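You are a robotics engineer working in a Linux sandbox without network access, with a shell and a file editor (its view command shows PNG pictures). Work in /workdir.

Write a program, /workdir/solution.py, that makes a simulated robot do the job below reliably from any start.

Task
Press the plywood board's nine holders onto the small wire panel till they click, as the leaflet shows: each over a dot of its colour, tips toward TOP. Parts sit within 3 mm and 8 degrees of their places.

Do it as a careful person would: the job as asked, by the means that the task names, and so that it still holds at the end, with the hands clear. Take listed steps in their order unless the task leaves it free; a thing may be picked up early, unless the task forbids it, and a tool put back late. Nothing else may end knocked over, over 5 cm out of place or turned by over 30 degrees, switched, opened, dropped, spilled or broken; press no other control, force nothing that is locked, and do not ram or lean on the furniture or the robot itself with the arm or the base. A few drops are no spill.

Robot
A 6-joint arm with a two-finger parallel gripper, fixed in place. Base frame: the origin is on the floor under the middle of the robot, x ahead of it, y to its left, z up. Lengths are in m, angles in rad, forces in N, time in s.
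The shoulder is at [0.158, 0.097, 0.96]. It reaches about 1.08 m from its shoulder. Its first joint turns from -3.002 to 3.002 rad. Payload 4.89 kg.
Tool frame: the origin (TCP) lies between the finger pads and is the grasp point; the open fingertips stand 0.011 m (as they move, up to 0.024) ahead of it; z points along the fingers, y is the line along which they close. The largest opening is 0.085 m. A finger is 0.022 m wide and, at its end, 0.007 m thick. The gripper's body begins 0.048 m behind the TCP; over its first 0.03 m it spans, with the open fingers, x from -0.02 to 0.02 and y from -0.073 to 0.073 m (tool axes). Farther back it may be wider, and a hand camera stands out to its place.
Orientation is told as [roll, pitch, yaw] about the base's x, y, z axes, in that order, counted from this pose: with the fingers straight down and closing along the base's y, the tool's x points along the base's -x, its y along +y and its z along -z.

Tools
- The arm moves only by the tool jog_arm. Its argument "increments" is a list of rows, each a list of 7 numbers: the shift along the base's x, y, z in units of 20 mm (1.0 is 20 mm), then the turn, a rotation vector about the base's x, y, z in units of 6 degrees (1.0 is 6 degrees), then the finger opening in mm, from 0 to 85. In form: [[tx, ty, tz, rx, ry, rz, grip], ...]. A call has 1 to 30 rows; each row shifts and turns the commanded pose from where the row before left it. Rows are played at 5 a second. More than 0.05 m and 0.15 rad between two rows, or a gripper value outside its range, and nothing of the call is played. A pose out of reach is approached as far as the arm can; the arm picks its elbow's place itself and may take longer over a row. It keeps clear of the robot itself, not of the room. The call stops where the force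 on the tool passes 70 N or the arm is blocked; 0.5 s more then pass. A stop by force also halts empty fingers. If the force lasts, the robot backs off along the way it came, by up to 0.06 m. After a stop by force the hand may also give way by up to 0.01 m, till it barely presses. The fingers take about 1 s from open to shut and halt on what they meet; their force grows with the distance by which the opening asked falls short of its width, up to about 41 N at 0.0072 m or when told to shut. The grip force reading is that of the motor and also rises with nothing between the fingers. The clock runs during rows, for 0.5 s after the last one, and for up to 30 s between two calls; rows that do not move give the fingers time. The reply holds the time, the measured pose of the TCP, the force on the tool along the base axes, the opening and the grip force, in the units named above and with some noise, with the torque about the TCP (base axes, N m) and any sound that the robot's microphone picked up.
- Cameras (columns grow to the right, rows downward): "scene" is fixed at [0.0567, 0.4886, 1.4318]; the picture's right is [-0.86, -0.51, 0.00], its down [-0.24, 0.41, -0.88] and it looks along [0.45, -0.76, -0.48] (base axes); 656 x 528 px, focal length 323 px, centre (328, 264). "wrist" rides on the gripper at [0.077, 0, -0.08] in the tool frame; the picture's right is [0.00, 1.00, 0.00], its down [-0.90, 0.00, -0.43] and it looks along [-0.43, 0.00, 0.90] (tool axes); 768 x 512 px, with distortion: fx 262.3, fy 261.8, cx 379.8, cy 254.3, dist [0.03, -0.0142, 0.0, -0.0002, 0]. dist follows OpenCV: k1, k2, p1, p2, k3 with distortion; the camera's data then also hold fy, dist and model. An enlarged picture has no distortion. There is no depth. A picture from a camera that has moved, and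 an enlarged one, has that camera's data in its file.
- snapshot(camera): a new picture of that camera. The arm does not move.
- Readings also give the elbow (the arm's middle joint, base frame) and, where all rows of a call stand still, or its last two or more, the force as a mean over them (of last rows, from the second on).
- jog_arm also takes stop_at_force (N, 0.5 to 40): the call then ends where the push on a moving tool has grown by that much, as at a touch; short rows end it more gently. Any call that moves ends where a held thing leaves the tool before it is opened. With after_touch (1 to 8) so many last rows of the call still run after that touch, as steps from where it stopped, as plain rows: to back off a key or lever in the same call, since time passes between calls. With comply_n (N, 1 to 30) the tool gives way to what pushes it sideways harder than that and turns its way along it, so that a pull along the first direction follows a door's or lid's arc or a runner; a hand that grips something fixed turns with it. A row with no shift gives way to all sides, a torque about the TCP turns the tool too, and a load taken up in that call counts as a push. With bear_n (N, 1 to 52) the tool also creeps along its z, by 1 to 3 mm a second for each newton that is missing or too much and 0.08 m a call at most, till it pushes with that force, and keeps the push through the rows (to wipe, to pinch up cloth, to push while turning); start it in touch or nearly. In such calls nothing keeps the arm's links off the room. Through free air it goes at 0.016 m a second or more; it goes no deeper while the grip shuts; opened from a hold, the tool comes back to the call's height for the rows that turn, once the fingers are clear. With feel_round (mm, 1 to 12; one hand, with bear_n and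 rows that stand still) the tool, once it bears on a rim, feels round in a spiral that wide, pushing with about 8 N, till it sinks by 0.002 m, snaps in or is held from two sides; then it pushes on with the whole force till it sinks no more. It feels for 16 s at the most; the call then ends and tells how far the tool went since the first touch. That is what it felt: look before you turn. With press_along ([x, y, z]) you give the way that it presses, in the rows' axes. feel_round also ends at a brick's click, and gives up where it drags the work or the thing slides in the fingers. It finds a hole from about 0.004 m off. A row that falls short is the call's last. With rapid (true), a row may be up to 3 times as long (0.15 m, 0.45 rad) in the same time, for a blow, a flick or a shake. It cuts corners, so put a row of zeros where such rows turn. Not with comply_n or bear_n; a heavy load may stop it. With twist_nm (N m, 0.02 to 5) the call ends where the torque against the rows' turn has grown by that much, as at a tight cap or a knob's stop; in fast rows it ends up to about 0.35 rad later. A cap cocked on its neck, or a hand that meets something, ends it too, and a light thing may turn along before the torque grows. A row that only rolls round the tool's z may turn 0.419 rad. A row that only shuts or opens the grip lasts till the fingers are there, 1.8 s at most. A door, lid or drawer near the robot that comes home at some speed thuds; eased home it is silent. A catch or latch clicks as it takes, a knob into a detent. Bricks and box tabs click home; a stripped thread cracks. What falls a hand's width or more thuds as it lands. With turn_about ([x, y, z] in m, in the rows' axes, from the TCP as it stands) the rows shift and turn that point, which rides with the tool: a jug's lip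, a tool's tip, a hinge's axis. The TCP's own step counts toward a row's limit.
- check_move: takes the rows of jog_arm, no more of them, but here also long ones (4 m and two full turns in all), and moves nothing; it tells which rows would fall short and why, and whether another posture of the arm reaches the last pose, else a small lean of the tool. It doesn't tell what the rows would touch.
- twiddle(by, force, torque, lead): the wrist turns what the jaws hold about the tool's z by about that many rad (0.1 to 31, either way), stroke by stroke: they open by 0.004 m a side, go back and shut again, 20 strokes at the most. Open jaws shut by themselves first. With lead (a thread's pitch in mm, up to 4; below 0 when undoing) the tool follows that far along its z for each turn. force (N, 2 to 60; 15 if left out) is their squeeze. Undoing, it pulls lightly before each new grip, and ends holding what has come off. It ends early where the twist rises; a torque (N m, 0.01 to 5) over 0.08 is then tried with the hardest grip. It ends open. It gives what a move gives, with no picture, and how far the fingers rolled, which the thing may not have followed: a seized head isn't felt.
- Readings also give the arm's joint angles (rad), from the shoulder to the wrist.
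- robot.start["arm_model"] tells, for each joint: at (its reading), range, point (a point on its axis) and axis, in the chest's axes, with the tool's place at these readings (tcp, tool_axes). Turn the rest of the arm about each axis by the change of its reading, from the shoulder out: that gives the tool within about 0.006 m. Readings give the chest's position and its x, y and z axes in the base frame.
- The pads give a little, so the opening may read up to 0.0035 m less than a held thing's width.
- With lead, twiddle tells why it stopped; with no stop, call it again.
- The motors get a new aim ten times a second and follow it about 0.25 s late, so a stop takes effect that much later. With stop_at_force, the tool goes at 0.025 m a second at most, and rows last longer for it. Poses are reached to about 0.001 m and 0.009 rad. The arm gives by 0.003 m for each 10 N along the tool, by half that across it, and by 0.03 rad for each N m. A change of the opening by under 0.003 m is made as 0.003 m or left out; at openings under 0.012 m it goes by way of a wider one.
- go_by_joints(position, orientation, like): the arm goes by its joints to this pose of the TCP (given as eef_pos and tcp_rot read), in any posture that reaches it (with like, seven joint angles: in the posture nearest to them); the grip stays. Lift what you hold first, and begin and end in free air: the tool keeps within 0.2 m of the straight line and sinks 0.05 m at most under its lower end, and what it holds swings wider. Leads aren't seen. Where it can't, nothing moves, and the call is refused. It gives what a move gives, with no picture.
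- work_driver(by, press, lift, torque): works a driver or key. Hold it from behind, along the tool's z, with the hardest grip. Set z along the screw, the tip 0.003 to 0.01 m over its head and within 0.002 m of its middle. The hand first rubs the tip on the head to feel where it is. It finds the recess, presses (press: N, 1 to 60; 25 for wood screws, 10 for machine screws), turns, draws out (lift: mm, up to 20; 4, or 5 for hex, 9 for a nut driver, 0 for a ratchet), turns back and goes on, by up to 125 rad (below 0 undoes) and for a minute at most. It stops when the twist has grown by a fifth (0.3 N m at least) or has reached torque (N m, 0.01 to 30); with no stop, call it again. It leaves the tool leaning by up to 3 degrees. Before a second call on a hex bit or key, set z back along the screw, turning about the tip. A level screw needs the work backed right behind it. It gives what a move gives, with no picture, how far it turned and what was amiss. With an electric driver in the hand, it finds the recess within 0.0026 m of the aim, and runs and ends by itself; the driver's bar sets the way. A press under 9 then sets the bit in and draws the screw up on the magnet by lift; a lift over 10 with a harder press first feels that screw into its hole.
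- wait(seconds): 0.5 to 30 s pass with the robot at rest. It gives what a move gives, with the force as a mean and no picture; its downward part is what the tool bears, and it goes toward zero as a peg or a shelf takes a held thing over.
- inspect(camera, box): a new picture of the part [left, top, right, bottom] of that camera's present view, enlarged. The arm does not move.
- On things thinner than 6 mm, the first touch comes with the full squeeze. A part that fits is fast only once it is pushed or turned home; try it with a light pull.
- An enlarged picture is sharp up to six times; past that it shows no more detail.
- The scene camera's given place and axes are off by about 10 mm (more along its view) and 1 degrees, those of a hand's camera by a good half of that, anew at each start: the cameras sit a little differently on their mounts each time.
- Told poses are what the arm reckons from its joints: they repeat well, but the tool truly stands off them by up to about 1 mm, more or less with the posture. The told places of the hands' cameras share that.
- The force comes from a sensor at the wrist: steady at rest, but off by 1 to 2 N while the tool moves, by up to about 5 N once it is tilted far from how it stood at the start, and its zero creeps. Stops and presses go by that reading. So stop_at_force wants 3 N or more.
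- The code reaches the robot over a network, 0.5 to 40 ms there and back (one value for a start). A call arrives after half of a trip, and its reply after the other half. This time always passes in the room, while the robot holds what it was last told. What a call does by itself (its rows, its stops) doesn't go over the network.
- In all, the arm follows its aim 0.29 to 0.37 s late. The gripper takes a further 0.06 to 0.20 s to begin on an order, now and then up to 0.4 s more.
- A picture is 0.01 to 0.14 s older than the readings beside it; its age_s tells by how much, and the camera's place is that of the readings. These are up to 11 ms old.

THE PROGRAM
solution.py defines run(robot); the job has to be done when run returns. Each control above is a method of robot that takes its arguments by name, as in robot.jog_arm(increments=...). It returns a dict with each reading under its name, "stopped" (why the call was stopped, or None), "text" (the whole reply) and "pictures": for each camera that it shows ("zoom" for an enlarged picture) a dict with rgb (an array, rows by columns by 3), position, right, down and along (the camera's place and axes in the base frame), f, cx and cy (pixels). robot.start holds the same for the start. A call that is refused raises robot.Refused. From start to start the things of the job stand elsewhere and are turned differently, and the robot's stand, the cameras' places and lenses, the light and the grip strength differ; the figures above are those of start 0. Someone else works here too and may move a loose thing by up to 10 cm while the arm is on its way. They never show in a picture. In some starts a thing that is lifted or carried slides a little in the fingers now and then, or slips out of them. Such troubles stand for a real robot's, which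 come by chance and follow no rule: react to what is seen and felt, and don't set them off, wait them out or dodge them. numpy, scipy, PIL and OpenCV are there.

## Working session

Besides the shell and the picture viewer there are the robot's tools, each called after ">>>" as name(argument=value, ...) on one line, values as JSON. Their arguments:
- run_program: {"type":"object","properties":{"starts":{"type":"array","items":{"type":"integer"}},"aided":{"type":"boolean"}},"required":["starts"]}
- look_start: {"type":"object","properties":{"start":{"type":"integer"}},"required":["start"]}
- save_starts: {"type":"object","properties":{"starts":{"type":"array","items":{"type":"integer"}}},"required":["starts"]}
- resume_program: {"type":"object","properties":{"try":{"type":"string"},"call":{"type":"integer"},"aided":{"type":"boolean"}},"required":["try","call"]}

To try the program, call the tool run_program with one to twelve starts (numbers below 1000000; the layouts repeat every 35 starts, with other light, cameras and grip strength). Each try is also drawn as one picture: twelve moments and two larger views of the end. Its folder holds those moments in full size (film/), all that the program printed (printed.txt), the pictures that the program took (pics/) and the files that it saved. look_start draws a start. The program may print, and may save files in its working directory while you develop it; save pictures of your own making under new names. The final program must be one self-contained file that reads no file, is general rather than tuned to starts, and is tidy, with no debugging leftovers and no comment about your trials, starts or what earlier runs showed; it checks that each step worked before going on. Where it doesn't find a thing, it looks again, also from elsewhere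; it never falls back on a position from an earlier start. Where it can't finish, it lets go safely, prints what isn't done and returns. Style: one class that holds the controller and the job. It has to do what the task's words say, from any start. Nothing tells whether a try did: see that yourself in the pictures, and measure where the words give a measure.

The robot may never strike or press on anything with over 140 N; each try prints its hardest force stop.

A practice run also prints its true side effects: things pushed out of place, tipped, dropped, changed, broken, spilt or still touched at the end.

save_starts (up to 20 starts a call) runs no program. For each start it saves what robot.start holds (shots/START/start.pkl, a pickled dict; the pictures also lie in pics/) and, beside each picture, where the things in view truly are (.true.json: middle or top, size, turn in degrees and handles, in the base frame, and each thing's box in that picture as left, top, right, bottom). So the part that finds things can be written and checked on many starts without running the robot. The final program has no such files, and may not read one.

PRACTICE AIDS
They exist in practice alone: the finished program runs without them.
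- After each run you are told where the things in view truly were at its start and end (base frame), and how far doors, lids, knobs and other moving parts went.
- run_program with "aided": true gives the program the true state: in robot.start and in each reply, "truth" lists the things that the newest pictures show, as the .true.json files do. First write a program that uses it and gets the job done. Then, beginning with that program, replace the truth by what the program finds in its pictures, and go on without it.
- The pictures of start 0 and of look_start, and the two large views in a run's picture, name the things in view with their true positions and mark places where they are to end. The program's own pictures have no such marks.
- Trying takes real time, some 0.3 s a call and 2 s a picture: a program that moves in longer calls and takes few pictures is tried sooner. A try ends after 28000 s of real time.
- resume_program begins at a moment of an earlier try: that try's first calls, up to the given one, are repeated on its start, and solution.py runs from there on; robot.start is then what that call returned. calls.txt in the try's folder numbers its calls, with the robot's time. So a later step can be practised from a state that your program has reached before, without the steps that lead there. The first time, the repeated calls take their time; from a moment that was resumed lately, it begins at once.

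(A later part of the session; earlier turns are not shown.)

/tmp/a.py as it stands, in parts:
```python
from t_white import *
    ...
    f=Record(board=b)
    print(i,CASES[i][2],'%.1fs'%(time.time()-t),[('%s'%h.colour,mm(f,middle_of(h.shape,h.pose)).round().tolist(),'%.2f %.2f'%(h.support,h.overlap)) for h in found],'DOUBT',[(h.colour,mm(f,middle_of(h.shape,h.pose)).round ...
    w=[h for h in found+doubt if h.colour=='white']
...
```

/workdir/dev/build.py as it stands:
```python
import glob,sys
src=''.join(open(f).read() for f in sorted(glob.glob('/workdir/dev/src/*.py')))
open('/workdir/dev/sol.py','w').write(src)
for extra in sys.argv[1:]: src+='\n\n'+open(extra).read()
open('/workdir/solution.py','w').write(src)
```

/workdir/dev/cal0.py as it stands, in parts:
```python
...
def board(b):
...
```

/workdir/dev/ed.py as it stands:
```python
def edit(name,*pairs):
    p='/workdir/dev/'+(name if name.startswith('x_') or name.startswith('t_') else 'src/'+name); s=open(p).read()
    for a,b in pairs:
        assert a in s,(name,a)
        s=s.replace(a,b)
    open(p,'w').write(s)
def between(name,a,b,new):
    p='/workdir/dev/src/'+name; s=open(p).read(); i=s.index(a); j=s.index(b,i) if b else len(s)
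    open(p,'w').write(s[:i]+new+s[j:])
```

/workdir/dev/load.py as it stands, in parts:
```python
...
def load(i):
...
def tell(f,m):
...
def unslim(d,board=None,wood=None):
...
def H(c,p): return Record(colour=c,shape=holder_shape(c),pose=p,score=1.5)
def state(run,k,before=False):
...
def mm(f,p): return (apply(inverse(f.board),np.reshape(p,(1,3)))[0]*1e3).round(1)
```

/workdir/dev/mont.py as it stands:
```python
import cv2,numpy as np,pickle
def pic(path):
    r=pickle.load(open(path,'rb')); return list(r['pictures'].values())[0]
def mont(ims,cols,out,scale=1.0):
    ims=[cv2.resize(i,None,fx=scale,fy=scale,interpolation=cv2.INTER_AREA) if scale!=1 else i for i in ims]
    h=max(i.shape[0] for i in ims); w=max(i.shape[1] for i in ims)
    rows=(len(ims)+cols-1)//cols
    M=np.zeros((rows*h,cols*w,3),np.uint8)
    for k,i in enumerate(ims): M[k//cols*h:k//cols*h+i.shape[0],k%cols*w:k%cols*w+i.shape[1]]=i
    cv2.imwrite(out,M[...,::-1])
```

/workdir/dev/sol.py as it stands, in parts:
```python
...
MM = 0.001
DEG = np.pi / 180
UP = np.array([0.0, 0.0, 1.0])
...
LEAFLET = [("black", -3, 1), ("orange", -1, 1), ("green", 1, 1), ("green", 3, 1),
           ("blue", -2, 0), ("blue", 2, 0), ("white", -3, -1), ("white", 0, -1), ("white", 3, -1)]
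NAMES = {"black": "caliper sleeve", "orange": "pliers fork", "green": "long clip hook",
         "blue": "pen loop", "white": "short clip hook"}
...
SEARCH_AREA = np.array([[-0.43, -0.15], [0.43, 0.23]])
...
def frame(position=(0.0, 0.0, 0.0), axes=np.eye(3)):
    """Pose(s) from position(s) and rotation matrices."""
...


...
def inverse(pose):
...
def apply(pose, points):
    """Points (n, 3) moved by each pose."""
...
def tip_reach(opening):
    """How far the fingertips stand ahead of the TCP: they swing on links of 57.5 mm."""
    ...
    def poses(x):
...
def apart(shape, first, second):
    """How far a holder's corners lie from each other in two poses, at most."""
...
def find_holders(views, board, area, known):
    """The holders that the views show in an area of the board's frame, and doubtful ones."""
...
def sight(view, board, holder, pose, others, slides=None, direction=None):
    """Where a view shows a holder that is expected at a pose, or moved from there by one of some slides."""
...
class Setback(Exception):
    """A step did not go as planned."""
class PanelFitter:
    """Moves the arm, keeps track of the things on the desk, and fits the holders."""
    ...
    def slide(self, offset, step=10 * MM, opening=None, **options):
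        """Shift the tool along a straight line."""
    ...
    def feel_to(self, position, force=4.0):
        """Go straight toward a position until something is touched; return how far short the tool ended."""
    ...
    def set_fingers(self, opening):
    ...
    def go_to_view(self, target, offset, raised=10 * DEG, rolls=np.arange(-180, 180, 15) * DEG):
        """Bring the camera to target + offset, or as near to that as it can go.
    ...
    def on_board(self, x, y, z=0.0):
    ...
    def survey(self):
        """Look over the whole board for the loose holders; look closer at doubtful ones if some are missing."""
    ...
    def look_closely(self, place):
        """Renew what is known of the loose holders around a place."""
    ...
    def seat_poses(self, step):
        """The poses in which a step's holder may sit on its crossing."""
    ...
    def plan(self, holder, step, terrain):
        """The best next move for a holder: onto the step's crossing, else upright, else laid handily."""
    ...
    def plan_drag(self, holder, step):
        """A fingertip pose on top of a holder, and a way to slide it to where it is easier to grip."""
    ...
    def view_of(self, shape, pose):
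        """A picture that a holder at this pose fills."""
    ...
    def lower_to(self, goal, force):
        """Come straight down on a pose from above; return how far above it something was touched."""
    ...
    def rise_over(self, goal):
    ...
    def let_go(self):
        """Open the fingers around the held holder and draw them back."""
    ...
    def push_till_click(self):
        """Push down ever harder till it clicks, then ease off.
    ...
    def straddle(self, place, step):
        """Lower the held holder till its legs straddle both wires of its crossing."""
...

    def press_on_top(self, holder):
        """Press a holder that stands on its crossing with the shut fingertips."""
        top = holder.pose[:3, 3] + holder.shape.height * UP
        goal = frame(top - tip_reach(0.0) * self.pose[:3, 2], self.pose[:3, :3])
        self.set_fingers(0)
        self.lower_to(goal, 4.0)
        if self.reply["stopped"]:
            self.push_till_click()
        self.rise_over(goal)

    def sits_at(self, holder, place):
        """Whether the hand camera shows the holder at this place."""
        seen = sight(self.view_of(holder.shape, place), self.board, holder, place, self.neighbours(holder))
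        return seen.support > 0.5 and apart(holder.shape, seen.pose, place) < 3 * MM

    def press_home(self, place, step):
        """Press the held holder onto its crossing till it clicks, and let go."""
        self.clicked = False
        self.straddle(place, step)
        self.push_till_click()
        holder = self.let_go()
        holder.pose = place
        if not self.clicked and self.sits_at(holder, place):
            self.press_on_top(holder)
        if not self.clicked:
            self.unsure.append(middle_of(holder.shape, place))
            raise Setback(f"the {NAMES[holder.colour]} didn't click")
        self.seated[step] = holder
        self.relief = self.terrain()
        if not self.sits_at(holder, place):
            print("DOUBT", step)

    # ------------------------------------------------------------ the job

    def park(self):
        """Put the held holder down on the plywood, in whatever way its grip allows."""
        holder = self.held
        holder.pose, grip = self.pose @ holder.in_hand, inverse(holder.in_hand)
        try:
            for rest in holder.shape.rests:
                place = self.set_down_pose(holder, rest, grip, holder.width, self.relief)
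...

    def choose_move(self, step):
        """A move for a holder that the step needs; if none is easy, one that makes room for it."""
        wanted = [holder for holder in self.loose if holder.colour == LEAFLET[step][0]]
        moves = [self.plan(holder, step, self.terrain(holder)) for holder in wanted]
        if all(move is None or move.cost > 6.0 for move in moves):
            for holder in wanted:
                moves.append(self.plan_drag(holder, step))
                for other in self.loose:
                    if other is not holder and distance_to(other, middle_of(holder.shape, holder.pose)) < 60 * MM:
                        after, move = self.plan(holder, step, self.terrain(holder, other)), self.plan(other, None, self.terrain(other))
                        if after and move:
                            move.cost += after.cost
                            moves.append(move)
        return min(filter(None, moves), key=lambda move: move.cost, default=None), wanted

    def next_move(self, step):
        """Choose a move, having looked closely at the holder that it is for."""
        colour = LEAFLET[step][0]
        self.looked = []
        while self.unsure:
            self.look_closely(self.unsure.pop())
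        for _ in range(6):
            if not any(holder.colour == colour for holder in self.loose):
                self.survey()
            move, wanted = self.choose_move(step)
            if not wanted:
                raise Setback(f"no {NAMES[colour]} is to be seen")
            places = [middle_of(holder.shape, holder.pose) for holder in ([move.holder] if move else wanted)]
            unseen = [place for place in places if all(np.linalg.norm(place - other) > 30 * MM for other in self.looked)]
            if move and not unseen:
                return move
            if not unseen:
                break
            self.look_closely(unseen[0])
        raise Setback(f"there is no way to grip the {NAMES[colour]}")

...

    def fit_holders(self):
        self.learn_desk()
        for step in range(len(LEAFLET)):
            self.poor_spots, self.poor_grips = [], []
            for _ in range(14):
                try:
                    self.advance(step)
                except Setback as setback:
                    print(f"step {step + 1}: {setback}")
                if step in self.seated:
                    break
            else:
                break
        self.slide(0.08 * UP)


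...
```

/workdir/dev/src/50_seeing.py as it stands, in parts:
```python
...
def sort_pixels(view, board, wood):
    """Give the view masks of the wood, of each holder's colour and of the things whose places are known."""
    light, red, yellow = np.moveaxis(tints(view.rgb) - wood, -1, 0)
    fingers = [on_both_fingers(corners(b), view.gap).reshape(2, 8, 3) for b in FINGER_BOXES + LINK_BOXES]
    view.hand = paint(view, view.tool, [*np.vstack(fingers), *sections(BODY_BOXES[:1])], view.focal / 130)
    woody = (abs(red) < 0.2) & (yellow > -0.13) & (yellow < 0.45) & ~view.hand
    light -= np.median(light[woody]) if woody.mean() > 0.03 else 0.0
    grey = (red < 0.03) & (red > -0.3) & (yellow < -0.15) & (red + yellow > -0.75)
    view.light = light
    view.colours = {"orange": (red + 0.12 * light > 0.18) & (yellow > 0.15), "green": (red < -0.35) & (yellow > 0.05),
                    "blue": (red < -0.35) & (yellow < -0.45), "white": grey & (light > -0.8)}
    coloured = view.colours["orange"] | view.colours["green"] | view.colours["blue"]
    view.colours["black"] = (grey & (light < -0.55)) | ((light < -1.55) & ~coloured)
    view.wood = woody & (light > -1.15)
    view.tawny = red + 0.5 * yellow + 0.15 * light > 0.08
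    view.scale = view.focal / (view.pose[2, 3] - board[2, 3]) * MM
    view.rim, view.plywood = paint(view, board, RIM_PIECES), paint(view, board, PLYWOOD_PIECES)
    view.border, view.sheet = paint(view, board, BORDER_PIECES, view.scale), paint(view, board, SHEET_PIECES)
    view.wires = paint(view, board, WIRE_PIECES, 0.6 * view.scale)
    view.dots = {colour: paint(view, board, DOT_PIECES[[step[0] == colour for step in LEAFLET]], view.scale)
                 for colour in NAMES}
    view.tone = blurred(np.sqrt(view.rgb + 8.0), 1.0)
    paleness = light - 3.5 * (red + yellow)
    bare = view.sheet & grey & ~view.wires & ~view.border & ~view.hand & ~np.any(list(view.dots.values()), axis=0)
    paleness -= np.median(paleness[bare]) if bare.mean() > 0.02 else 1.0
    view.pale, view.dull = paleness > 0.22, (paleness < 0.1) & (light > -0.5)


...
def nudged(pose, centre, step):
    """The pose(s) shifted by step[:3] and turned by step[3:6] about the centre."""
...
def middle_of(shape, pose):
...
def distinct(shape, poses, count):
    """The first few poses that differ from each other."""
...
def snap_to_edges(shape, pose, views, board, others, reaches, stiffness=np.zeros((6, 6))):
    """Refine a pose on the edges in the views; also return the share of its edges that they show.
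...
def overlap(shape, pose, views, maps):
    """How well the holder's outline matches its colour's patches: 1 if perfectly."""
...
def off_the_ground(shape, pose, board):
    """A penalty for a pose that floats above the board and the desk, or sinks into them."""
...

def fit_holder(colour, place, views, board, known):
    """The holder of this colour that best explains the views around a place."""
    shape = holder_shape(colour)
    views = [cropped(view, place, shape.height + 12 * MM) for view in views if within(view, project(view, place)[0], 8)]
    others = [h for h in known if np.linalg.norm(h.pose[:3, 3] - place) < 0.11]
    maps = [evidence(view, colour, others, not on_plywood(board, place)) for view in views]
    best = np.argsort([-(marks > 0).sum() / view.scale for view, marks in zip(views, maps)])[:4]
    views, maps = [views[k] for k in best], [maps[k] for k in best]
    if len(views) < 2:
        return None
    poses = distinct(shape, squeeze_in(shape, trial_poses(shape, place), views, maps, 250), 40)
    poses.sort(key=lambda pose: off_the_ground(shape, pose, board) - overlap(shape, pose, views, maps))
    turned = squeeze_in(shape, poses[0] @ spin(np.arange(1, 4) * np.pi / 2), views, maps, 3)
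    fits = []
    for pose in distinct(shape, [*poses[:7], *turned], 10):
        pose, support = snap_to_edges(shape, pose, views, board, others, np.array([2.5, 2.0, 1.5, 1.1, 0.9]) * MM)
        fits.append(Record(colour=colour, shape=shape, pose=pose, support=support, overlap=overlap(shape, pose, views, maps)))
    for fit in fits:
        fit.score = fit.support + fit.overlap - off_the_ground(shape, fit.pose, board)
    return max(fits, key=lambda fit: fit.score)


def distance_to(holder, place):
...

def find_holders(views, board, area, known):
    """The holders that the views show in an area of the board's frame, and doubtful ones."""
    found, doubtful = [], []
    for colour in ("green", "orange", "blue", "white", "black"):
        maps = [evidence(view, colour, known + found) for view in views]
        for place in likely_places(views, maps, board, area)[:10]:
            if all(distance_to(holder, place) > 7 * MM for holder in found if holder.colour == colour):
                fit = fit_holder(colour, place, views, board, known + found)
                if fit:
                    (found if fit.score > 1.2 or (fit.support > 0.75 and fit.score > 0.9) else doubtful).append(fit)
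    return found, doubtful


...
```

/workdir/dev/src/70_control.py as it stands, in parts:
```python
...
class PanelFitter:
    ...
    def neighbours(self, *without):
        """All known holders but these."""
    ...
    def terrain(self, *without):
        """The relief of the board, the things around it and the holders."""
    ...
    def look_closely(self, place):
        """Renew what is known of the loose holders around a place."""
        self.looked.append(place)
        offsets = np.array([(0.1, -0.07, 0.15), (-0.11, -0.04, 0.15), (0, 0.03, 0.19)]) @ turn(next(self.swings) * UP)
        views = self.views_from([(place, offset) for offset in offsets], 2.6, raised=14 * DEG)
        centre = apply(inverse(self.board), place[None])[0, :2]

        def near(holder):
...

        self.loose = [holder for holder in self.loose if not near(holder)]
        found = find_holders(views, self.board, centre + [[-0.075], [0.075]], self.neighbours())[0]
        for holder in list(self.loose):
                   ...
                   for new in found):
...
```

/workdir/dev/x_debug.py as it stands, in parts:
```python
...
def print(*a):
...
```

View /workdir/v/m.png

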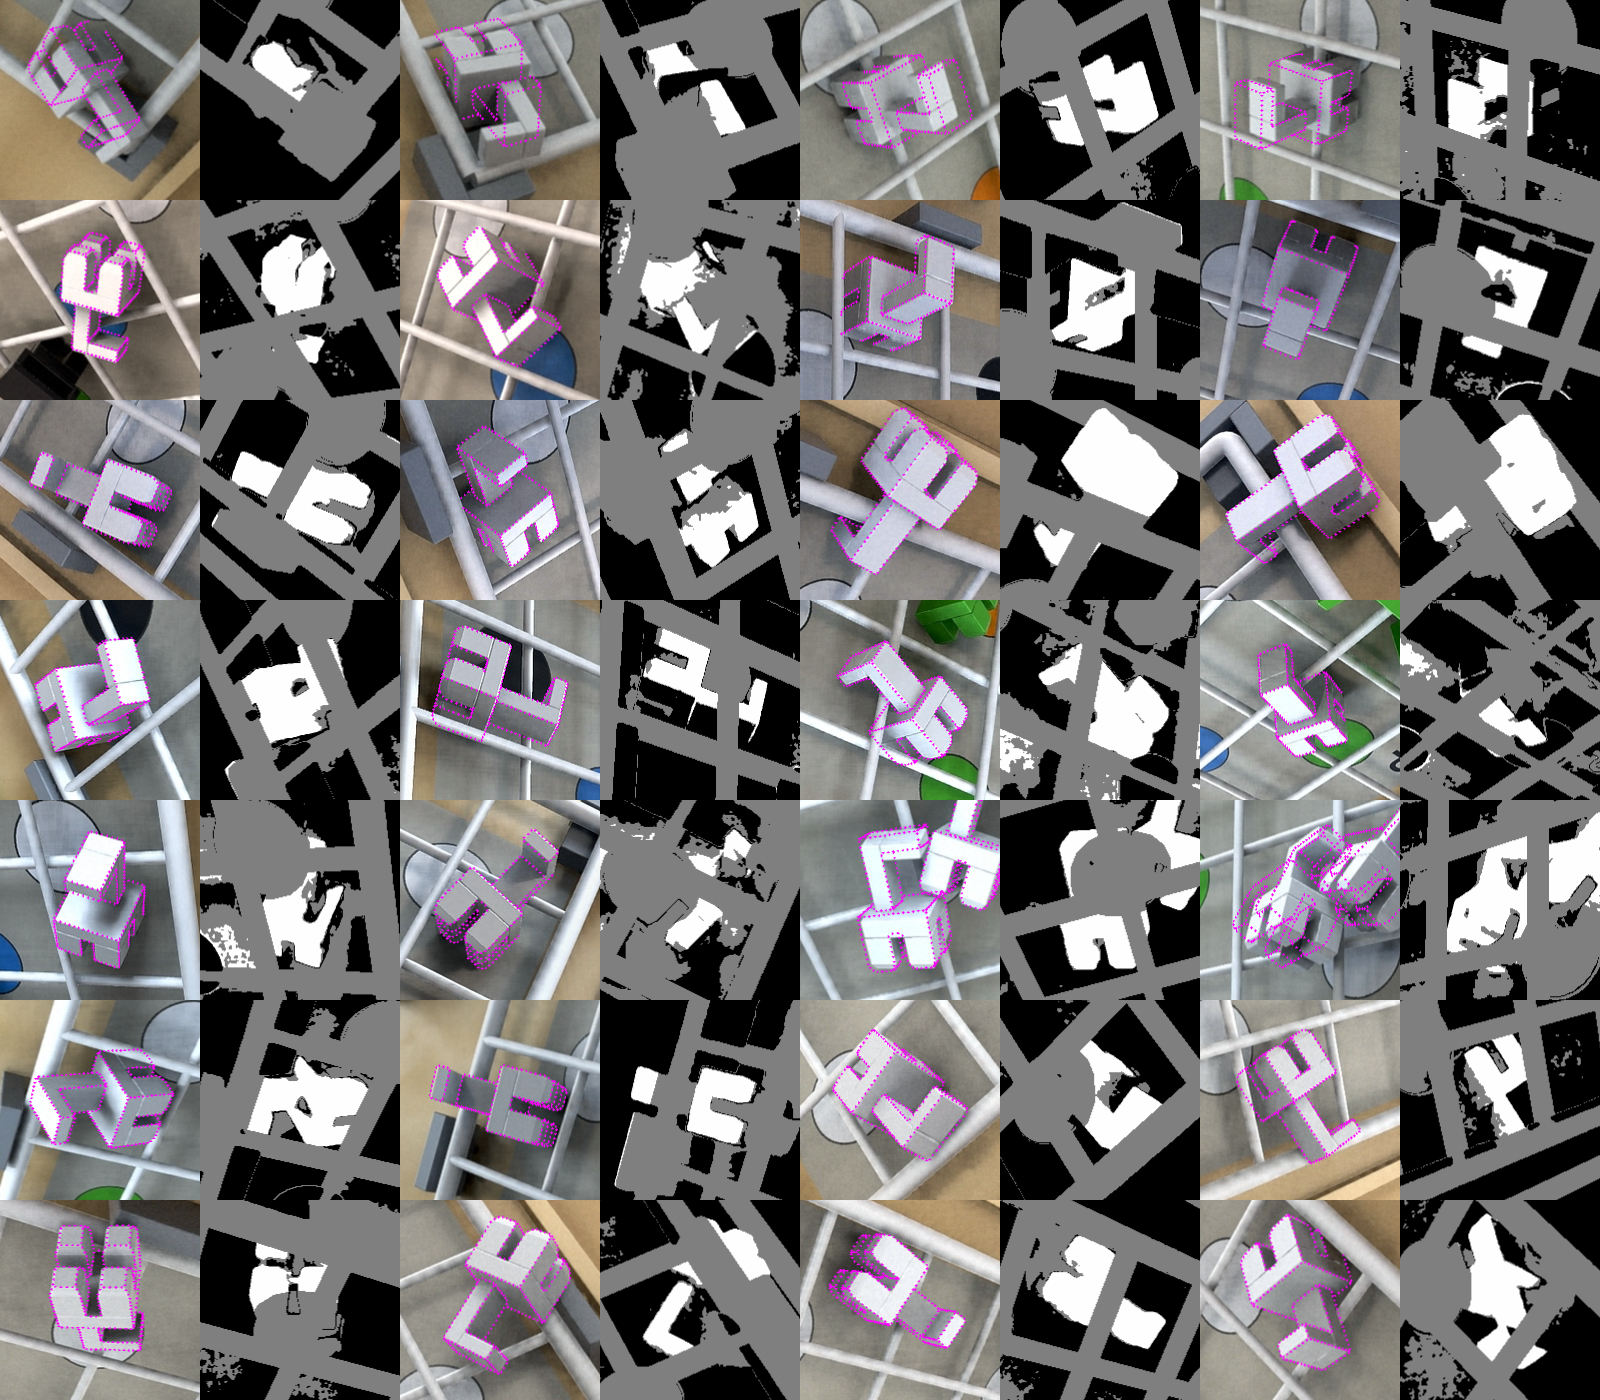

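```bash
cd /workdir/dev; export OMP_NUM_THREADS=1 PYTHONPATH=.:$PYTHONPATH; python3 - <<'E'
from ed import *
edit('50_seeing.py',
("(paleness < 0.1) & (light > -0.5)","abs(paleness + 0.04) < 0.12"),
("""    fits = []
    for pose in distinct(shape, [*poses[:7], *turned], 10):
        pose, support = snap_to_edges(shape, pose, views, board, others, np.array([2.5, 2.0, 1.5, 1.1, 0.9]) * MM)
        fits.append(Record(colour=colour, shape=shape, pose=pose, support=support, overlap=overlap(shape, pose, views, maps)))
    for fit in fits:
        fit.score = fit.support + fit.overlap - off_the_ground(shape, fit.pose, board)
    return max(fits, key=lambda fit: fit.score)
""","""
    def best_of(starts):
        fits = []
        for start in starts:
            pose, support = snap_to_edges(shape, start, views, board, others, np.array([2.5, 2.0, 1.5, 1.1, 0.9]) * MM)
            score = support + overlap(shape, pose, views, maps) - off_the_ground(shape, pose, board)
            fits.append(Record(colour=colour, shape=shape, pose=pose, support=support, score=score))
        return max(fits, key=lambda fit: fit.score + fit.support)

    fit = best_of(distinct(shape, [*poses[:7], *turned], 10))
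    steps = np.diag([4 * MM] * 3 + [15 * DEG] * 3)
    for _ in range(3):
        if fit.support > 0.7 or fit.score < 0.5:
            break
        before = fit.support
        fit = best_of([fit.pose, *nudged(fit.pose, middle_of(shape, fit.pose), np.vstack([steps, -steps]))])
        if fit.support < before + 0.015:
            break
    return fit
"""))
E
cd ..; python3 dev/build.py dev/x_debug.py; cd dev; sed -i 's/h.overlap/h.score/g' /tmp/a.py; python3 /tmp/a.py
```

```text
0 [-133, -58, 14] 3.6s [] DOUBT [('white', [-134.0, -58.0, 13.0], '0.68 1.12')]
1 [0, -21, 17] 1.5s [('white', [0.0, -21.0, 16.0], '0.80 1.14')] DOUBT []
2 [82, -16, 12] 2.3s [('white', [82.0, -16.0, 12.0], '0.85 1.51')] DOUBT []
3 [-125, -20, 16] 0.9s [('white', [-125.0, -20.0, 17.0], '0.72 1.39')] DOUBT []
4 [10, -60, 13] 0.9s [('white', [9.0, -59.0, 13.0], '0.86 1.56')] DOUBT []
5 [114, -78, 12] 0.9s [('white', [115.0, -78.0, 12.0], '0.90 1.76')] DOUBT []
6 [-120, 15, 11] 0.8s [('white', [-120.0, 16.0, 12.0], '0.87 1.53')] DOUBT []
7 [20, 6, 10] 4.3s [('green', [-25.0, 2.0, 16.0], '0.85 1.79'), ('white', [20.0, 6.0, 10.0], '0.79 1.43')] DOUBT []
8 [101, -52, 13] 4.2s [('white', [21.0, 6.0, 10.0], '0.68 1.28')] DOUBT [('white', [101.0, -52.0, 13.0], '0.68 1.18')]
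9 [10, -30, 20] 3.6s [('white', [18.0, -53.0, 11.0], '0.85 1.44'), ('white', [10.0, -30.0, 19.0], '0.79 1.40')] DOUBT []
10 [131, -21, 14] 4.3s [('white', [131.0, -21.0, 14.0], '0.82 1.52')] DOUBT [('white', [18.0, -55.0, 5.0], '0.50 0.85'), ('black', [56.0, 10.0, 16.0], '0.51 1.11')]
11 [-94, -56, 13] 2.0s [] DOUBT [('white', [-95.0, -52.0, 7.0], '0.39 0.62')]
12 [9, -61, 19] 2.1s [] DOUBT [('white', [10.0, -64.0, 15.0], '0.45 0.69')]
13 [82, -55, 14] 1.0s [('white', [82.0, -56.0, 13.0], '0.82 1.54')] DOUBT []
```

```bash
cd /workdir/dev; export OMP_NUM_THREADS=1 PYTHONPATH=.:$PYTHONPATH; python3 - <<'E'
from ed import *
edit('50_seeing.py',
("abs(paleness + 0.04) < 0.12","(paleness < 0.1) & (paleness > -0.35)"),
("""    steps = np.diag([4 * MM] * 3 + [15 * DEG] * 3)
    for _ in range(3):
        if fit.support > 0.7 or fit.score < 0.5:
            break
        before = fit.support
        fit = best_of([fit.pose, *nudged(fit.pose, middle_of(shape, fit.pose), np.vstack([steps, -steps]))])
        if fit.support < before + 0.015:
            break
    return fit
""","""    if fit.support < 0.75 and fit.score > 0.5:
        fit = best_of([fit.pose, *poses[7:]])
    steps = np.diag([3 * MM] * 3 + [15 * DEG] * 3)
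    before = 0.0
    while before + 0.015 < fit.support < 0.8 and fit.score > 0.5:
        before = fit.support
        fit = best_of([fit.pose, *nudged(fit.pose, middle_of(shape, fit.pose), np.vstack([steps, -steps]))])
    return fit
"""))
E
cd ..; python3 dev/build.py dev/x_debug.py; cd dev; python3 /tmp/a.py
```

```text
0 [-133, -58, 14] 4.1s [('white', [-134.0, -58.0, 13.0], '0.88 1.30')] DOUBT []
1 [0, -21, 17] 2.8s [] DOUBT [('white', [0.0, -20.0, 16.0], '0.61 0.83')]
2 [82, -16, 12] 2.2s [('white', [82.0, -16.0, 12.0], '0.85 1.46')] DOUBT []
3 [-125, -20, 16] 0.9s [('white', [-126.0, -20.0, 15.0], '0.83 1.44')] DOUBT []
4 [10, -60, 13] 0.9s [('white', [9.0, -59.0, 13.0], '0.86 1.50')] DOUBT []
5 [114, -78, 12] 0.8s [('white', [115.0, -78.0, 12.0], '0.91 1.75')] DOUBT []
6 [-120, 15, 11] 0.9s [('white', [-120.0, 16.0, 12.0], '0.86 1.43')] DOUBT []
7 [20, 6, 10] 4.2s [('green', [-25.0, 2.0, 16.0], '0.85 1.79'), ('white', [20.0, 6.0, 11.0], '0.80 1.36')] DOUBT []
8 [101, -52, 13] 6.2s [('white', [21.0, 6.0, 10.0], '0.69 1.22'), ('white', [102.0, -52.0, 13.0], '0.82 1.29')] DOUBT []
9 [10, -30, 20] 7.4s [('white', [18.0, -53.0, 11.0], '0.85 1.37'), ('white', [10.0, -30.0, 19.0], '0.80 1.37')] DOUBT []
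10 [131, -21, 14] 6.5s [('white', [131.0, -21.0, 14.0], '0.82 1.47'), ('white', [18.0, -52.0, 11.0], '0.82 1.47')] DOUBT [('black', [56.0, 10.0, 14.0], '0.50 1.13')]
11 [-94, -56, 13] 0.9s [('white', [-94.0, -56.0, 13.0], '0.84 1.37')] DOUBT []
12 [9, -61, 19] 1.5s [('white', [9.0, -61.0, 19.0], '0.83 1.27')] DOUBT []
13 [82, -55, 14] 1.0s [('white', [82.0, -56.0, 13.0], '0.82 1.48')] DOUBT []
```

```bash
cd /workdir/dev; export OMP_NUM_THREADS=1 PYTHONPATH=.:$PYTHONPATH; nproc; cat > t_reg.py <<'E'
from load import *
import re,multiprocessing as mp
def job(a):
    run,k=a; D=pickle.load(open(f'{run}/k{k:03d}.pkl','rb')); b=D['board']; f=Record(board=b); t=time.time()
    vs=[unslim(v,b,D['wood']) for v in D['views']]
    found,doubt=find_holders(vs,b,SEARCH_AREA,[H(*h) for h in D['before']['seated'].values()])
    s=lambda h:'%s%s %.2f/%.2f'%(h.colour[:3],mm(f,middle_of(h.shape,h.pose))[:2].astype(int),h.support,h.score)
    return '%s #%d %.0fs n=%d low: %s || DOUBT(%d) %s'%(run[-10:],k,time.time()-t,len(found),', '.join(s(h) for h in found if h.score<1.35 or h.support<.7),len(doubt),', '.join(s(h) for h in doubt if h.score>.85 or h.support>.62))
J=[(r,int(k)) for pat in sys.argv[1:] for r in sorted(glob.glob('/workdir/runs/%s_start*'%pat)) for k in re.findall(r'SURVEY#(\d+)',open(r+'/log.txt').read())[:2]]
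with mp.Pool(4) as p:
    for r in p.imap(job,J): print(r)
E
python3 t_reg.py 011 012
```

```text
1
011_start0 #1 128s n=8 low: gre[294 -63] 0.62/1.51, ora[  98 -113] 0.57/1.46, blu[194   8] 0.63/1.53, whi[-177  115] 0.67/1.41, whi[192 115] 0.68/1.46, bla[-233  -25] 0.53/1.30 || DOUBT(19) blu[-212  114] 0.38/0.95, whi[-348  144] 0.36/0.92, bla[153 163] 0.48/1.00, bla[160 161] 0.56/0.96, bla[223 171] 0.62/1.09
011_start1 #0 93s n=9 low: ora[180  77] 0.70/1.63, whi[-302  113] 0.70/1.52, bla[-244   57] 0.67/1.50 || DOUBT(18) 
011_start1 #7 89s n=8 low: ora[163  46] 0.68/1.51 || DOUBT(18) 
011_start2 #0 106s n=9 low: ora[  41 -108] 0.63/1.50, blu[-272 -107] 0.67/1.57, whi[ 190 -107] 0.65/1.46, bla[-267  -47] 0.65/1.45 || DOUBT(15) bla[247 172] 0.28/0.86
011_start3 #0 122s n=9 low: gre[200 -18] 0.68/1.46, gre[-184   70] 0.69/1.51, ora[201  56] 0.60/1.54, blu[-188 -111] 0.69/1.60, whi[-269   36] 0.69/1.50, whi[-109 -104] 0.67/1.53, bla[-247   -5] 0.62/1.39 || DOUBT(18) whi[173 176] 0.49/0.97, whi[175 179] 0.49/0.92, bla[350  85] 0.43/0.91, bla[225 169] 0.49/0.99
011_start4 #0 93s n=9 low: bla[-169  126] 0.64/1.45 || DOUBT(20) whi[404 111] 0.34/0.89
011_start5 #1 39s n=9 low: gre[-191   -3] 0.69/1.59, gre[ 173 -110] 0.68/1.53, ora[186  10] 0.69/1.63, bla[-157  121] 0.66/1.50 || DOUBT(3) 
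012_start0 #1 107s n=8 low: gre[294 -63] 0.60/1.49, ora[  98 -113] 0.54/1.43, blu[194   8] 0.61/1.51, whi[-177  115] 0.66/1.42, whi[192 115] 0.68/1.51, bla[-233  -25] 0.52/1.29 || DOUBT(19) bla[229 173] 0.61/1.07
012_start0 #20 117s n=4 low: gre[-58   8] 0.65/1.56, ora[119  48] 0.61/1.51, whi[-177  115] 0.67/1.43 || DOUBT(22) blu[-92  14] 0.60/1.16, bla[49 18] 0.47/1.18, bla[225 172] 0.39/0.92
012_start2 #0 92s n=9 low: gre[252 -24] 0.69/1.51, ora[  41 -109] 0.63/1.48, blu[-271 -106] 0.69/1.58, whi[ 191 -108] 0.64/1.39, bla[-267  -47] 0.64/1.44 || DOUBT(16) bla[244 166] 0.26/0.85
012_start2 #17 117s n=8 low: gre[-100   22] 0.68/1.31, ora[201 -65] 0.64/1.54, blu[-271 -106] 0.67/1.57, bla[59 22] 0.64/1.32 || DOUBT(18) whi[-349  161] 0.34/0.91, whi[191 179] 0.49/0.92, bla[-102   63] 0.64/0.47
012_start4 #0 81s n=9 low: bla[-168  126] 0.60/1.37 || DOUBT(19) whi[400 113] 0.28/0.87
012_start4 #17 90s n=8 low: ora[134  59] 0.70/1.60, whi[-126  -18] 0.74/1.30, bla[-240   44] 0.64/1.44 || DOUBT(19) whi[  9 -58] 0.70/1.17
012_start5 #1 40s n=9 low: gre[-192   -2] 0.70/1.59, gre[ 172 -109] 0.68/1.50, bla[-159  123] 0.65/1.48 || DOUBT(3) 
012_start5 #18 69s n=6 low: gre[ 172 -109] 0.68/1.52, blu[-125   54] 0.66/1.44, whi[-119   15] 0.71/1.23 || DOUBT(9) bla[53 15] 0.45/0.94
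012_start6 #0 116s n=9 low: gre[104 118] 0.70/1.58, ora[270  27] 0.61/1.50, blu[213 -60] 0.65/1.55, blu[-227   73] 0.69/1.61, whi[262 -14] 0.69/1.48, whi[195   6] 0.69/1.51, bla[-239   -9] 0.57/1.32 || DOUBT(15) whi[175 177] 0.50/0.90, whi[173 177] 0.50/0.93, whi[188 184] 0.51/0.96
012_start6 #26 114s n=5 low: gre[104 118] 0.70/1.58, ora[107  28] 0.64/1.48, blu[-227   73] 0.70/1.61, blu[-120   51] 0.70/1.61 || DOUBT(20) whi[ 18 -52] 0.69/1.15, whi[174 178] 0.49/0.95, whi[ 10 -29] 0.56/1.09, whi[179 175] 0.44/0.89, whi[188 184] 0.50/0.98, bla[59 15] 0.55/1.05, bla[-121   59] 0.64/0.46
012_start7 #0 89s n=9 low: gre[-310 -102] 0.64/1.49, gre[279 -79] 0.65/1.51, ora[247 113] 0.59/1.53, blu[-214  -67] 0.69/1.61, blu[ 228 -106] 0.68/1.60, whi[183   5] 0.69/1.51, bla[-239   52] 0.64/1.40 || DOUBT(20) whi[401 114] 0.25/0.87, whi[192 183] 0.46/1.01
012_start7 #18 74s n=8 low: gre[-310 -102] 0.69/1.57, gre[-68  52] 0.68/1.56, ora[119  13] 0.56/1.40, blu[219 -66] 0.64/1.53, blu[-214  -66] 0.70/1.62, whi[ 81 -56] 0.72/1.25, whi[-94 -57] 0.71/1.20, whi[  8 -61] 0.71/1.23 || DOUBT(21) whi[-404  147] 0.27/0.89, bla[58 12] 0.54/1.16
```

```bash
cd /workdir/dev; export OMP_NUM_THREADS=1 PYTHONPATH=.:$PYTHONPATH; python3 - <<'E'
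from ed import *
edit('50_seeing.py',
("def fit_holder(colour, place, views, board, known):\n    \"\"\"The holder of this colour that best explains the views around a place.\"\"\"",
 "def fit_holder(colour, place, views, board, known, thorough):\n    \"\"\"The holder of this colour that best explains the views around a place.\"\"\""),
("    if fit.support < 0.75 and fit.score > 0.5:","    if not thorough or fit.score < 0.5:\n        return fit\n    if fit.support < 0.75:"),
("< 0.8 and fit.score > 0.5:","< 0.8:"),
("def find_holders(views, board, area, known):","def find_holders(views, board, area, known, thorough=False):"),
("fit_holder(colour, place, views, board, known + found)","fit_holder(colour, place, views, board, known + found, thorough)"))
edit('70_control.py',("centre + [[-0.075], [0.075]], self.neighbours())[0]","centre + [[-0.075], [0.075]], self.neighbours(), thorough=True)[0]"))
E
cd ..; python3 dev/build.py dev/x_debug.py; cd dev
cat > /tmp/b.py <<'E'
from load import *
import re
out=[]
for s in (0,2,4,5,6,7):
    run='012_start%d'%s
    for c,k in re.findall(r'DROP (\w+) \S+ \S+ look (\d+)',open(f'/workdir/runs/{run}/log.txt').read()):
        D=pickle.load(open(f'/workdir/runs/{run}/k{int(k):03d}.pkl','rb')); b=D['board']; vs=[unslim(v,b,D['wood']) for v in D['views']]
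        centre=apply(inverse(b),D['place'][None])[0,:2]
        found=[h for h in find_holders(vs,b,centre+[[-.06],[.06]],[],True)[0] if h.colour==c]
        if found: out.append((run,int(k),c,min(found,key=lambda h:distance_to(h,D['place'])).pose))
        else: print('miss',run,k,c)
pickle.dump(out,open('drops.pkl','wb'))
E
python3 /tmp/b.py
cat > t_drops.py <<'E'
from load import *
for run,k,c,p in pickle.load(open('drops.pkl','rb')):
    f,D=state(run,k); h=H(c,p); f.loose=[h]; step=max(i for i,s in enumerate(LEAFLET) if s[0]==c)
    f.seated={i:H(LEAFLET[i][0],f.seat_poses(i)[0]) for i in range(step)}
    f.seated={i:o for i,o in f.seated.items() if np.linalg.norm(apply(o.pose,o.shape.probes)[:,None]-apply(p,h.shape.probes),axis=-1).min()>4*MM}
    t=time.time(); m=f.plan(h,step,f.terrain(h))
    print(run[4:],k,c,mm(f,middle_of(h.shape,p)).round(),'el%d'%np.degrees(np.arcsin(p[2,2])),tell(f,m),'' if m and m.cost<6 else tell(f,f.plan_drag(h,step)))
E
python3 t_drops.py
```

```text
miss 012_start0 7 white
miss 012_start2 5 white
start0 3 white [-134.  -58.   13.] el20 stand c3.13 m0.18 axy w15 o24 lean 14>54 at[-209  -66] 
start0 5 green [-58.   9.  16.] el13 stand c2.03 m0.74 axx w9 o18 lean 21>54 at[-199  -46] 
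start0 9 black [51. 18. 10.] el14 stand c2.76 m0.38 axy w18 o27 lean 55>19 at[200 -66] 
start0 11 blue [-93.  15.   9.] el0 NONE NONE
start0 13 orange [120.  48.  17.] el21 stand c1.50 m0.92 axx w28 o37 lean 34>35 at[200 -26] 
start2 3 green [-105.   23.   14.] el14 stand c2.91 m0.26 axx w9 o18 lean 30>45 at[-200  -46] 
start2 7 black [60. 23. 12.] el89 SEAT c-0.96 m0.94 axx w24 o33 lean 0>0 tip16.5 
start2 9 white [ 82. -16.  12.] el13 lay c4.91 m0.15 axy w15 o24 lean 3>9 at[212 -55] 
start2 11 blue [-102.   61.   15.] el31 NONE DRAG way [ 8. -5.  0.] c9.06 lean 0
start4 2 white [-126.  -20.   15.] el89 SEAT c-0.80 m0.86 axx w9 o18 lean 0>0 tip16.5 
start4 5 white [  9. -59.  13.] el19 stand c4.71 m0.16 axx w9 o14 lean 50>20 at[199 -65] 
start4 8 white [115. -78.  12.] el-2 lay c3.80 m0.82 axx w18 o27 lean 27>29 at[197 -49] 
start4 10 blue [-104.   48.   14.] el29 stand c2.84 m0.23 axx w19 o28 lean 21>40 at[-199  -45] 
start4 12 orange [135.  60.  19.] el27 stand c1.72 m0.88 axx w28 o37 lean 12>54 at[199 -56] 
start5 3 white [-120.   16.   12.] el13 lay c4.90 m0.17 axy w18 o27 lean 1>14 at[-199  -29] 
start5 5 green [-24.   2.  16.] el19 stand c1.73 m0.91 axy w5 o14 lean 10>60 at[-209  -66] 
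start5 7 white [20.  6. 11.] el9 stand c4.83 m0.18 axx w9 o14 lean 20>59 at[-209  -66] 
start5 9 black [51. 14. 12.] el-89 lay c4.96 m0.43 axx w18 o27 lean 54>35 at[-213  -53] 
start5 11 white [102. -52.  13.] el22 stand c2.93 m0.20 axx w9 o18 lean 32>35 at[199 -66] 
start5 13 blue [-125.   54.   11.] el11 stand c3.18 m0.16 axy w14 o23 lean 28>49 at[-199  -46] 
start5 15 orange [100.  49.  18.] el0 stand c3.24 m0.19 axx w28 o37 lean 40>49 at[199 -26] 
start6 3 green [-84.  55.  16.] el0 stand c3.58 m0.16 axx w18 o27 lean 49>40 at[-199  -46] 
start6 5 white [ 18. -53.  11.] el-18 NONE NONE
start6 7 black [59. 15. 12.] el6 lay c4.98 m0.16 axz w25 o34 lean 6>25 at[203 -54] 
start6 9 white [131. -21.  14.] el24 stand c2.83 m0.26 axx w9 o18 lean 20>45 at[199 -65] 
start6 11 blue [-121.   52.   16.] el21 stand c2.37 m0.59 axy w14 o23 lean 8>60 at[-199  -46] 
start6 13 orange [107.  29.  15.] el-26 lay c3.70 m0.79 axx w18 o27 lean 21>0 at[201 -33] 
start7 2 white [-94. -56.  13.] el19 stand c2.98 m0.21 axy w18 o27 lean 25>45 at[-210  -65] 
start7 4 green [-68.  52.  15.] el14 stand c2.87 m0.35 axx w9 o18 lean 15>59 at[-200  -46] 
start7 6 white [  9. -61.  19.] el-19 lay c3.30 m0.97 axy w18 o27 lean 13>10 at[198 -49] 
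start7 8 black [59. 13. 12.] el-88 lay c5.46 m0.33 axx w18 o27 lean 51>40 at[195 -54] 
start7 10 white [ 82. -56.  13.] el21 stand c2.96 m0.21 axx w9 o18 lean 23>45 at[200 -65] 
start7 13 orange [120.  14.  20.] el39 stand c2.54 m0.38 axy w5 o14 lean 6>45 at[200 -65] 
```

```bash
cd /workdir/dev; export OMP_NUM_THREADS=1 PYTHONPATH=.:$PYTHONPATH; python3 - <<'E'
from ed import *
between('80_actions.py',"    def press_on_top(self, holder):",None,'''    def press_on_top(self, holder):
        """Press a holder that stands on its crossing with the shut fingertips; return whether it is home."""
        top = holder.pose[:3, 3] + holder.shape.height * UP
        goal = frame(top - tip_reach(0.0) * self.pose[:3, 2], self.pose[:3, :3])
        self.set_fingers(0)
        self.lower_to(goal, 4.0)
        home = False
        if self.reply["stopped"]:
            self.push_till_click()
            home = self.clicked or abs(self.pose[2, 3] - goal[2, 3]) < 2 * MM
        self.rise_over(goal)
        return home

    def sits_at(self, holder, place):
        """Whether the hand camera shows the holder at this place."""
        seen = sight(self.view_of(holder.shape, place), self.board, holder, place, self.neighbours(holder))
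        return seen.support > 0.5 and apart(holder.shape, seen.pose, place) < 3 * MM

    def check_seat(self, step):
        """See that a fitted holder is on its crossing; if a closer look finds it off there, it counts as loose."""
        holder = self.seated[step]
        if self.sits_at(holder, holder.pose):
            return
        del self.seated[step]
        middle = middle_of(holder.shape, holder.pose)
        self.look_closely(middle)
        for other in self.loose:
            if other.colour == holder.colour and distance_to(other, middle) < 12 * MM:
                if np.linalg.norm(other.pose[:3, 3] - holder.pose[:3, 3]) < 3.5 * MM and other.pose[2, 2] > 0.97:
                    self.loose = [loose for loose in self.loose if loose is not other]
                    self.seated[step] = holder
        if step not in self.seated:
            raise Setback(f"the {NAMES[holder.colour]} isn't seen on its crossing")

    def press_home(self, place, step):
        """Press the held holder onto its crossing till it clicks, and let go."""
        self.clicked = False
        self.straddle(place, step)
        self.push_till_click()
        holder = self.let_go()
        holder.pose = place
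        if not (self.clicked or (self.sits_at(holder, place) and self.press_on_top(holder))):
            self.unsure.append(middle_of(holder.shape, place))
            raise Setback(f"the {NAMES[holder.colour]} didn't click")
        self.seated[step] = holder
        self.relief = self.terrain()
        self.check_seat(step)
''')
between('90_job.py',"    def choose_move(self, step):","    def next_move(self, step):",'''    def wanted(self, step):
        """The holders to deal with for a step: any that lie on the panel, else those of its colour."""
        places = [apply(inverse(self.board) @ holder.pose, holder.shape.middle[None])[0] for holder in self.loose]
        strays = [holder for holder, place in zip(self.loose, places) if (abs(place[:2]) < [0.15, 0.075]).all()]
        return strays or [holder for holder in self.loose if holder.colour == LEAFLET[step][0]]

    def choose_move(self, step):
        """A move for a wanted holder; if none is easy, one that makes room for it."""
        wanted = [(holder, step if holder.colour == LEAFLET[step][0] else None) for holder in self.wanted(step)]
        moves = [self.plan(holder, aim, self.terrain(holder)) for holder, aim in wanted]
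        if all(move is None or move.cost > 6.0 for move in moves):
            for holder, aim in wanted:
                moves.append(self.plan_drag(holder, aim))
                for other in self.loose:
                    if other is not holder and distance_to(other, middle_of(holder.shape, holder.pose)) < 60 * MM:
                        after = self.plan(holder, aim, self.terrain(holder, other))
                        move = after and self.plan(other, None, self.terrain(other))
                        if move:
                            move.cost += after.cost
                            moves.append(move)
        return min(filter(None, moves), key=lambda move: move.cost, default=None)

''')
edit('90_job.py',
("""            if not any(holder.colour == colour for holder in self.loose):
                self.survey()
            move, wanted = self.choose_move(step)
""","""            if not self.wanted(step):
                self.survey()
            move, wanted = self.choose_move(step), self.wanted(step)
"""))
between('90_job.py',"    def fit_holders(self):",None,'''    def attempt(self, action, *arguments):
        """Do something; say so if it goes wrong."""
        try:
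            action(*arguments)
        except (Setback, self.robot.Refused) as trouble:
            print(f"Setback: {trouble}")

    def fit_in_order(self):
        """Go through the leaflet's open steps; return whether all are done."""
        for step in range(len(LEAFLET)):
            self.poor_spots, self.poor_grips = [], []
            for _ in range(20):
                if step not in self.seated:
                    self.attempt(self.advance, step)
            if step not in self.seated:
                return False
        return True

    def check_panel(self):
        """Look at every fitted holder once more."""
        for step in sorted(self.seated):
            if step in (0, 6) or np.linalg.norm(self.pose[:3, 3] - self.on_board(0, 0)) < 0.1:
                self.go_to_view(self.on_board(0, 0), self.board[:3, :3] @ [0, -0.07, 0.23])
            self.check_seat(step)

    def stand_clear(self):
        """End with nothing in the hand and the hand above everything."""
        if self.held:
            self.attempt(self.park)
        if self.held:
            self.feel_to(np.r_[self.pose[:2, 3], self.board[2, 3]], 3.0)
            self.let_go()
        if self.board is not None:
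            self.slide(max(self.board[2, 3] + 0.15 - self.pose[2, 3], 0.0) * UP)

    def do_job(self):
        for _ in range(3):
            if self.wood is None:
                self.attempt(self.learn_desk)
        for _ in range(3 if self.wood is not None else 0):
            if len(self.seated) < len(LEAFLET) and self.fit_in_order():
                self.attempt(self.check_panel)
        self.attempt(self.stand_clear)
        undone = [f"{step + 1} ({NAMES[LEAFLET[step][0]]})" for step in range(len(LEAFLET)) if step not in self.seated]
        print(f"Not done: step {', '.join(undone)}." if undone else "All nine holders are pressed home.")


def run(robot):
    PanelFitter(robot).do_job()
''')
E
cat src/90_job.py | sed -n 1,140p >/dev/null; grep -n "fit_holders" *.py | grep -v sol.py
```

```text
x_drop.py:22:PanelFitter.fit_holders=_fit
```

```bash
cd /workdir; grep -h -A6 "wires" runs/011_start0/log.txt | cut -c1-150 | head -60; cat dev/t_log.py
```

```text
import sys,re,glob
for run in sys.argv[1:]:
    for p in sorted(glob.glob(f'/workdir/runs/{run}*/log.txt')):
        T=open(p).read(); out=[]
        for blk in T.split('STEP ')[1:]:
            m=re.search(r'SEAT (\w+)',blk)
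            if not m: continue
            fs=re.findall(r'feel short (\S+)',blk)[1:]
            l=re.search(r'load 55.0 F \[(.*?)\] at \[(.*?)\]',blk); hs=re.findall(r'held x(\d+) sup (\S+)',blk); fr=re.findall(r'free x1 sup (\S+)',blk)
            out.append('%s s%s %s %s f%s'%(m[1][:3],'/'.join(s for _,s in hs),'/'.join(fs),('%.0fN %s'%(float(l[1].split()[2]),','.join(l[2].split()))) if l else '-',fr[-1] if fr else ''))
        print(p.split('/')[-2],' | '.join(out))
```

```bash
cd /workdir; grep -h -A12 "SEAT" runs/011_start0/log.txt | cut -c1-150 | head -64
```

```text
 t146 call 77 SEAT black[-229  -16   11] el89 az49 s1.69 c-1.22 m0.99 axy w18 o27 lean 0>0 tip10.5
   sight#2 free x1 sup 0.91 d [-0.7  0.1 -0.3] [-0.1 -2.8 -0. ] gap 27.3
   settled [ 0.2 -0.1 -0.3] [-0.1 -0.1  0. ]
   feel short 0.7 [ 0.2 -0.5 -0.4] F [0.2 0.  0.4] 
   sight#3 held x1 sup 0.87 d [0.5 0.1 0.4] [-0.1 -2.8 -0. ] gap 18.0
   settled [-0.4  0.3 -0.5] [-0.1  0.2  0.3]
   feel short 4.4 [0.  0.  4.4] F [-0.2  0.1  2. ] stop
   load 55.0 F [-2.8  1.  25.3] at [0.2 0.3 2.1] True gap 18.0
   load 2.0 F [ 2.4 -0.1  2. ] at [0.2 0.3 2.1] True gap 18.0
   sight#4 free x1 sup 0.95 d [ 0.1 -0.4  0.1] [-0.1 -3.8 -0.3] gap 27.3
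STEP 2 call 106
  look#4 call 112 [  99. -113.    2.] 3 views: orange[  99 -113    2] el0 az9 s1.75
 t210 call 112 lay orange[  99 -113    2] el0 az9 s1.75 c4.31 m0.51 axx w18 o27 lean 29>5 at[207 -44]
--
 t295 call 154 SEAT orange[250  25  22] el89 az-15 s1.70 c-1.00 m0.92 axx w28 o37 lean 0>0 tip13.5
   sight#9 free x1 sup 0.81 d [-0.4  0.1 -0.1] [0.2 0.1 0.2] gap 37.1
   settled [-1.4  0.2 -0.4] [-0.1 -0.1  0.1]
   feel short 1.2 [1.  0.2 0.5] F [ 0.1  0.  -0.5] 
   sight#10 held x1 sup 0.81 d [-0.5 -0.4 -0.3] [ 0.2 -0.   0.1] gap 28.1
   settled [ 0.  -0.2  0.2] [ 0.4 -0.1 -0. ]
   feel short 4.5 [0.3 0.1 4.4] F [-0.1 -0.2  0.9] stop
   load 55.0 F [-2.4  2.2 25.4] at [-0.6  0.2  2.5] True gap 28.1
   load 2.0 F [-0.3  0.1  2.9] at [-0.6  0.1  2.5] True gap 28.1
   sight#11 free x1 sup 0.79 d [-0.1 -0.3  0. ] [0.1 0.7 0.2] gap 37.1
STEP 3 call 182
  look#7 call 188 [295. -63.   3.] 3 views: white[262 -36   9] el0 az-154 s1.76 | green[295 -63   4] el10 az154 s1.75
 t356 call 188 stand green[295 -63   4] el10 az154 s1.75 c3.04 m0.23 axx w9 o18 lean 29>49 at[200 -66]
--
 t403 call 209 SEAT green[199 -66  28] el89 az118 s1.72 c-0.67 m0.92 axx w9 o18 lean 0>0 tip27.0
   sight#14 free x1 sup 0.86 d [-0.4  0.1 -0.1] [ 0.1  0.2 -0.1] gap 17.7
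   settled [-0.3 -0.7 -0.4] [-0.1  0.2 -0. ]
   feel short 0.8 [ 0.  -0.8 -0.3] F [-0.1  0.   0. ] 
   sight#15 held x1 sup 0.70 d [ 0.3 -0.4  0.2] [-0.3  3.   0. ] gap 8.7
   sight#16 held x175 sup 0.76 d [-2.8 -0.3  3.1] [ 0.   2.4 -0.2] gap 8.7
   sight#17 held x1 sup 0.82 d [0.2 0.1 0.1] [-0. -0. -0.] gap 8.7
   settled [-0.   0.3 -0.4] [ 0.1 -0.5 -0. ]
   feel short 9.4 [-0.   0.3  9.4] F [0.1 0.1 0.2] stop
   sight#18 held x1 sup 0.78 d [-0.2  0.1 -0.2] [-0.   0.  -0.1] gap 8.7
   settled [0.2 0.8 0.7] [-0.2 -0.   0.1]
   feel short 1.7 [ 0.2 -0.9  1.4] F [-2.4  2.4  4.5] 
   load 55.0 F [-2.8  1.5 23.9] at [ 0.5 -1.5 -1. ] True gap 8.7
--
 t559 call 293 SEAT green[-241   45   27] el89 az-102 s1.70 c-0.67 m0.92 axx w9 o18 lean 0>0 tip27.0
   sight#24 free x1 sup 0.93 d [ 0.  -0.4  0.1] [-0.   0.5  0.2] gap 18.0
   settled [ 0.  -0.3  0.1] [-0.1 -0.1 -0. ]
   feel short 0.9 [ 0.1 -0.4 -0.9] F [0.3 0.  0.1] 
   sight#25 held x1 sup 0.79 d [-0.4 -0.1 -0.2] [ 0.1  0.5 -0.4] gap 8.7
   settled [ 0.2  0.1 -0.2] [-0.2  0.3 -0.4]
   feel short 4.1 [-0.  -0.1  4.1] F [0.6 0.2 1.3] stop
   load 55.0 F [-3.2  0.1 21.4] at [ 0.  -0.3  2.2] True gap 8.7
   load 2.0 F [-0.9  0.3  2.6] at [-0.1 -0.5  2.3] True gap 8.7
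   sight#26 free x1 sup 0.84 d [-0.3 -0.3 -0.1] [0.1 0.5 0.7] gap 18.0
STEP 5 call 321
    plan NONE blue[-212  116   -1] el0 az169 s1.73
  look#12 call 327 [194.   8.   8.] 3 views: blue[195   8   8] el0 az79 s1.80
--
 t708 call 369 SEAT blue[201 -56  16] el89 az-154 s1.79 c-1.09 m1.00 axy w14 o23 lean 0>0 tip16.5
   sight#31 free x1 sup 0.91 d [-0.2 -0.3 -0.1] [0.4 2.  0. ] gap 23.5
   settled [-0.   0.3 -0.3] [-0.   0.2 -0.3]
   feel short 0.6 [0.1 0.5 0.1] F [ 0.2  0.  -0.1] 
   sight#32 held x1 sup 0.97 d [-0.1 -0.3 -0. ] [ 0.2  1.  -0.3] gap 13.9
   settled [ 0.  -0.4 -0.3] [ 0.1 -0.1  0.1]
   feel short 4.2 [ 0.1 -0.1  4.2] F [-0.6 -0.1  7.2] 
   load 55.0 F [-2.9 -0.1 14.6] at [-0.1  0.2  2.3] True gap 13.9
```

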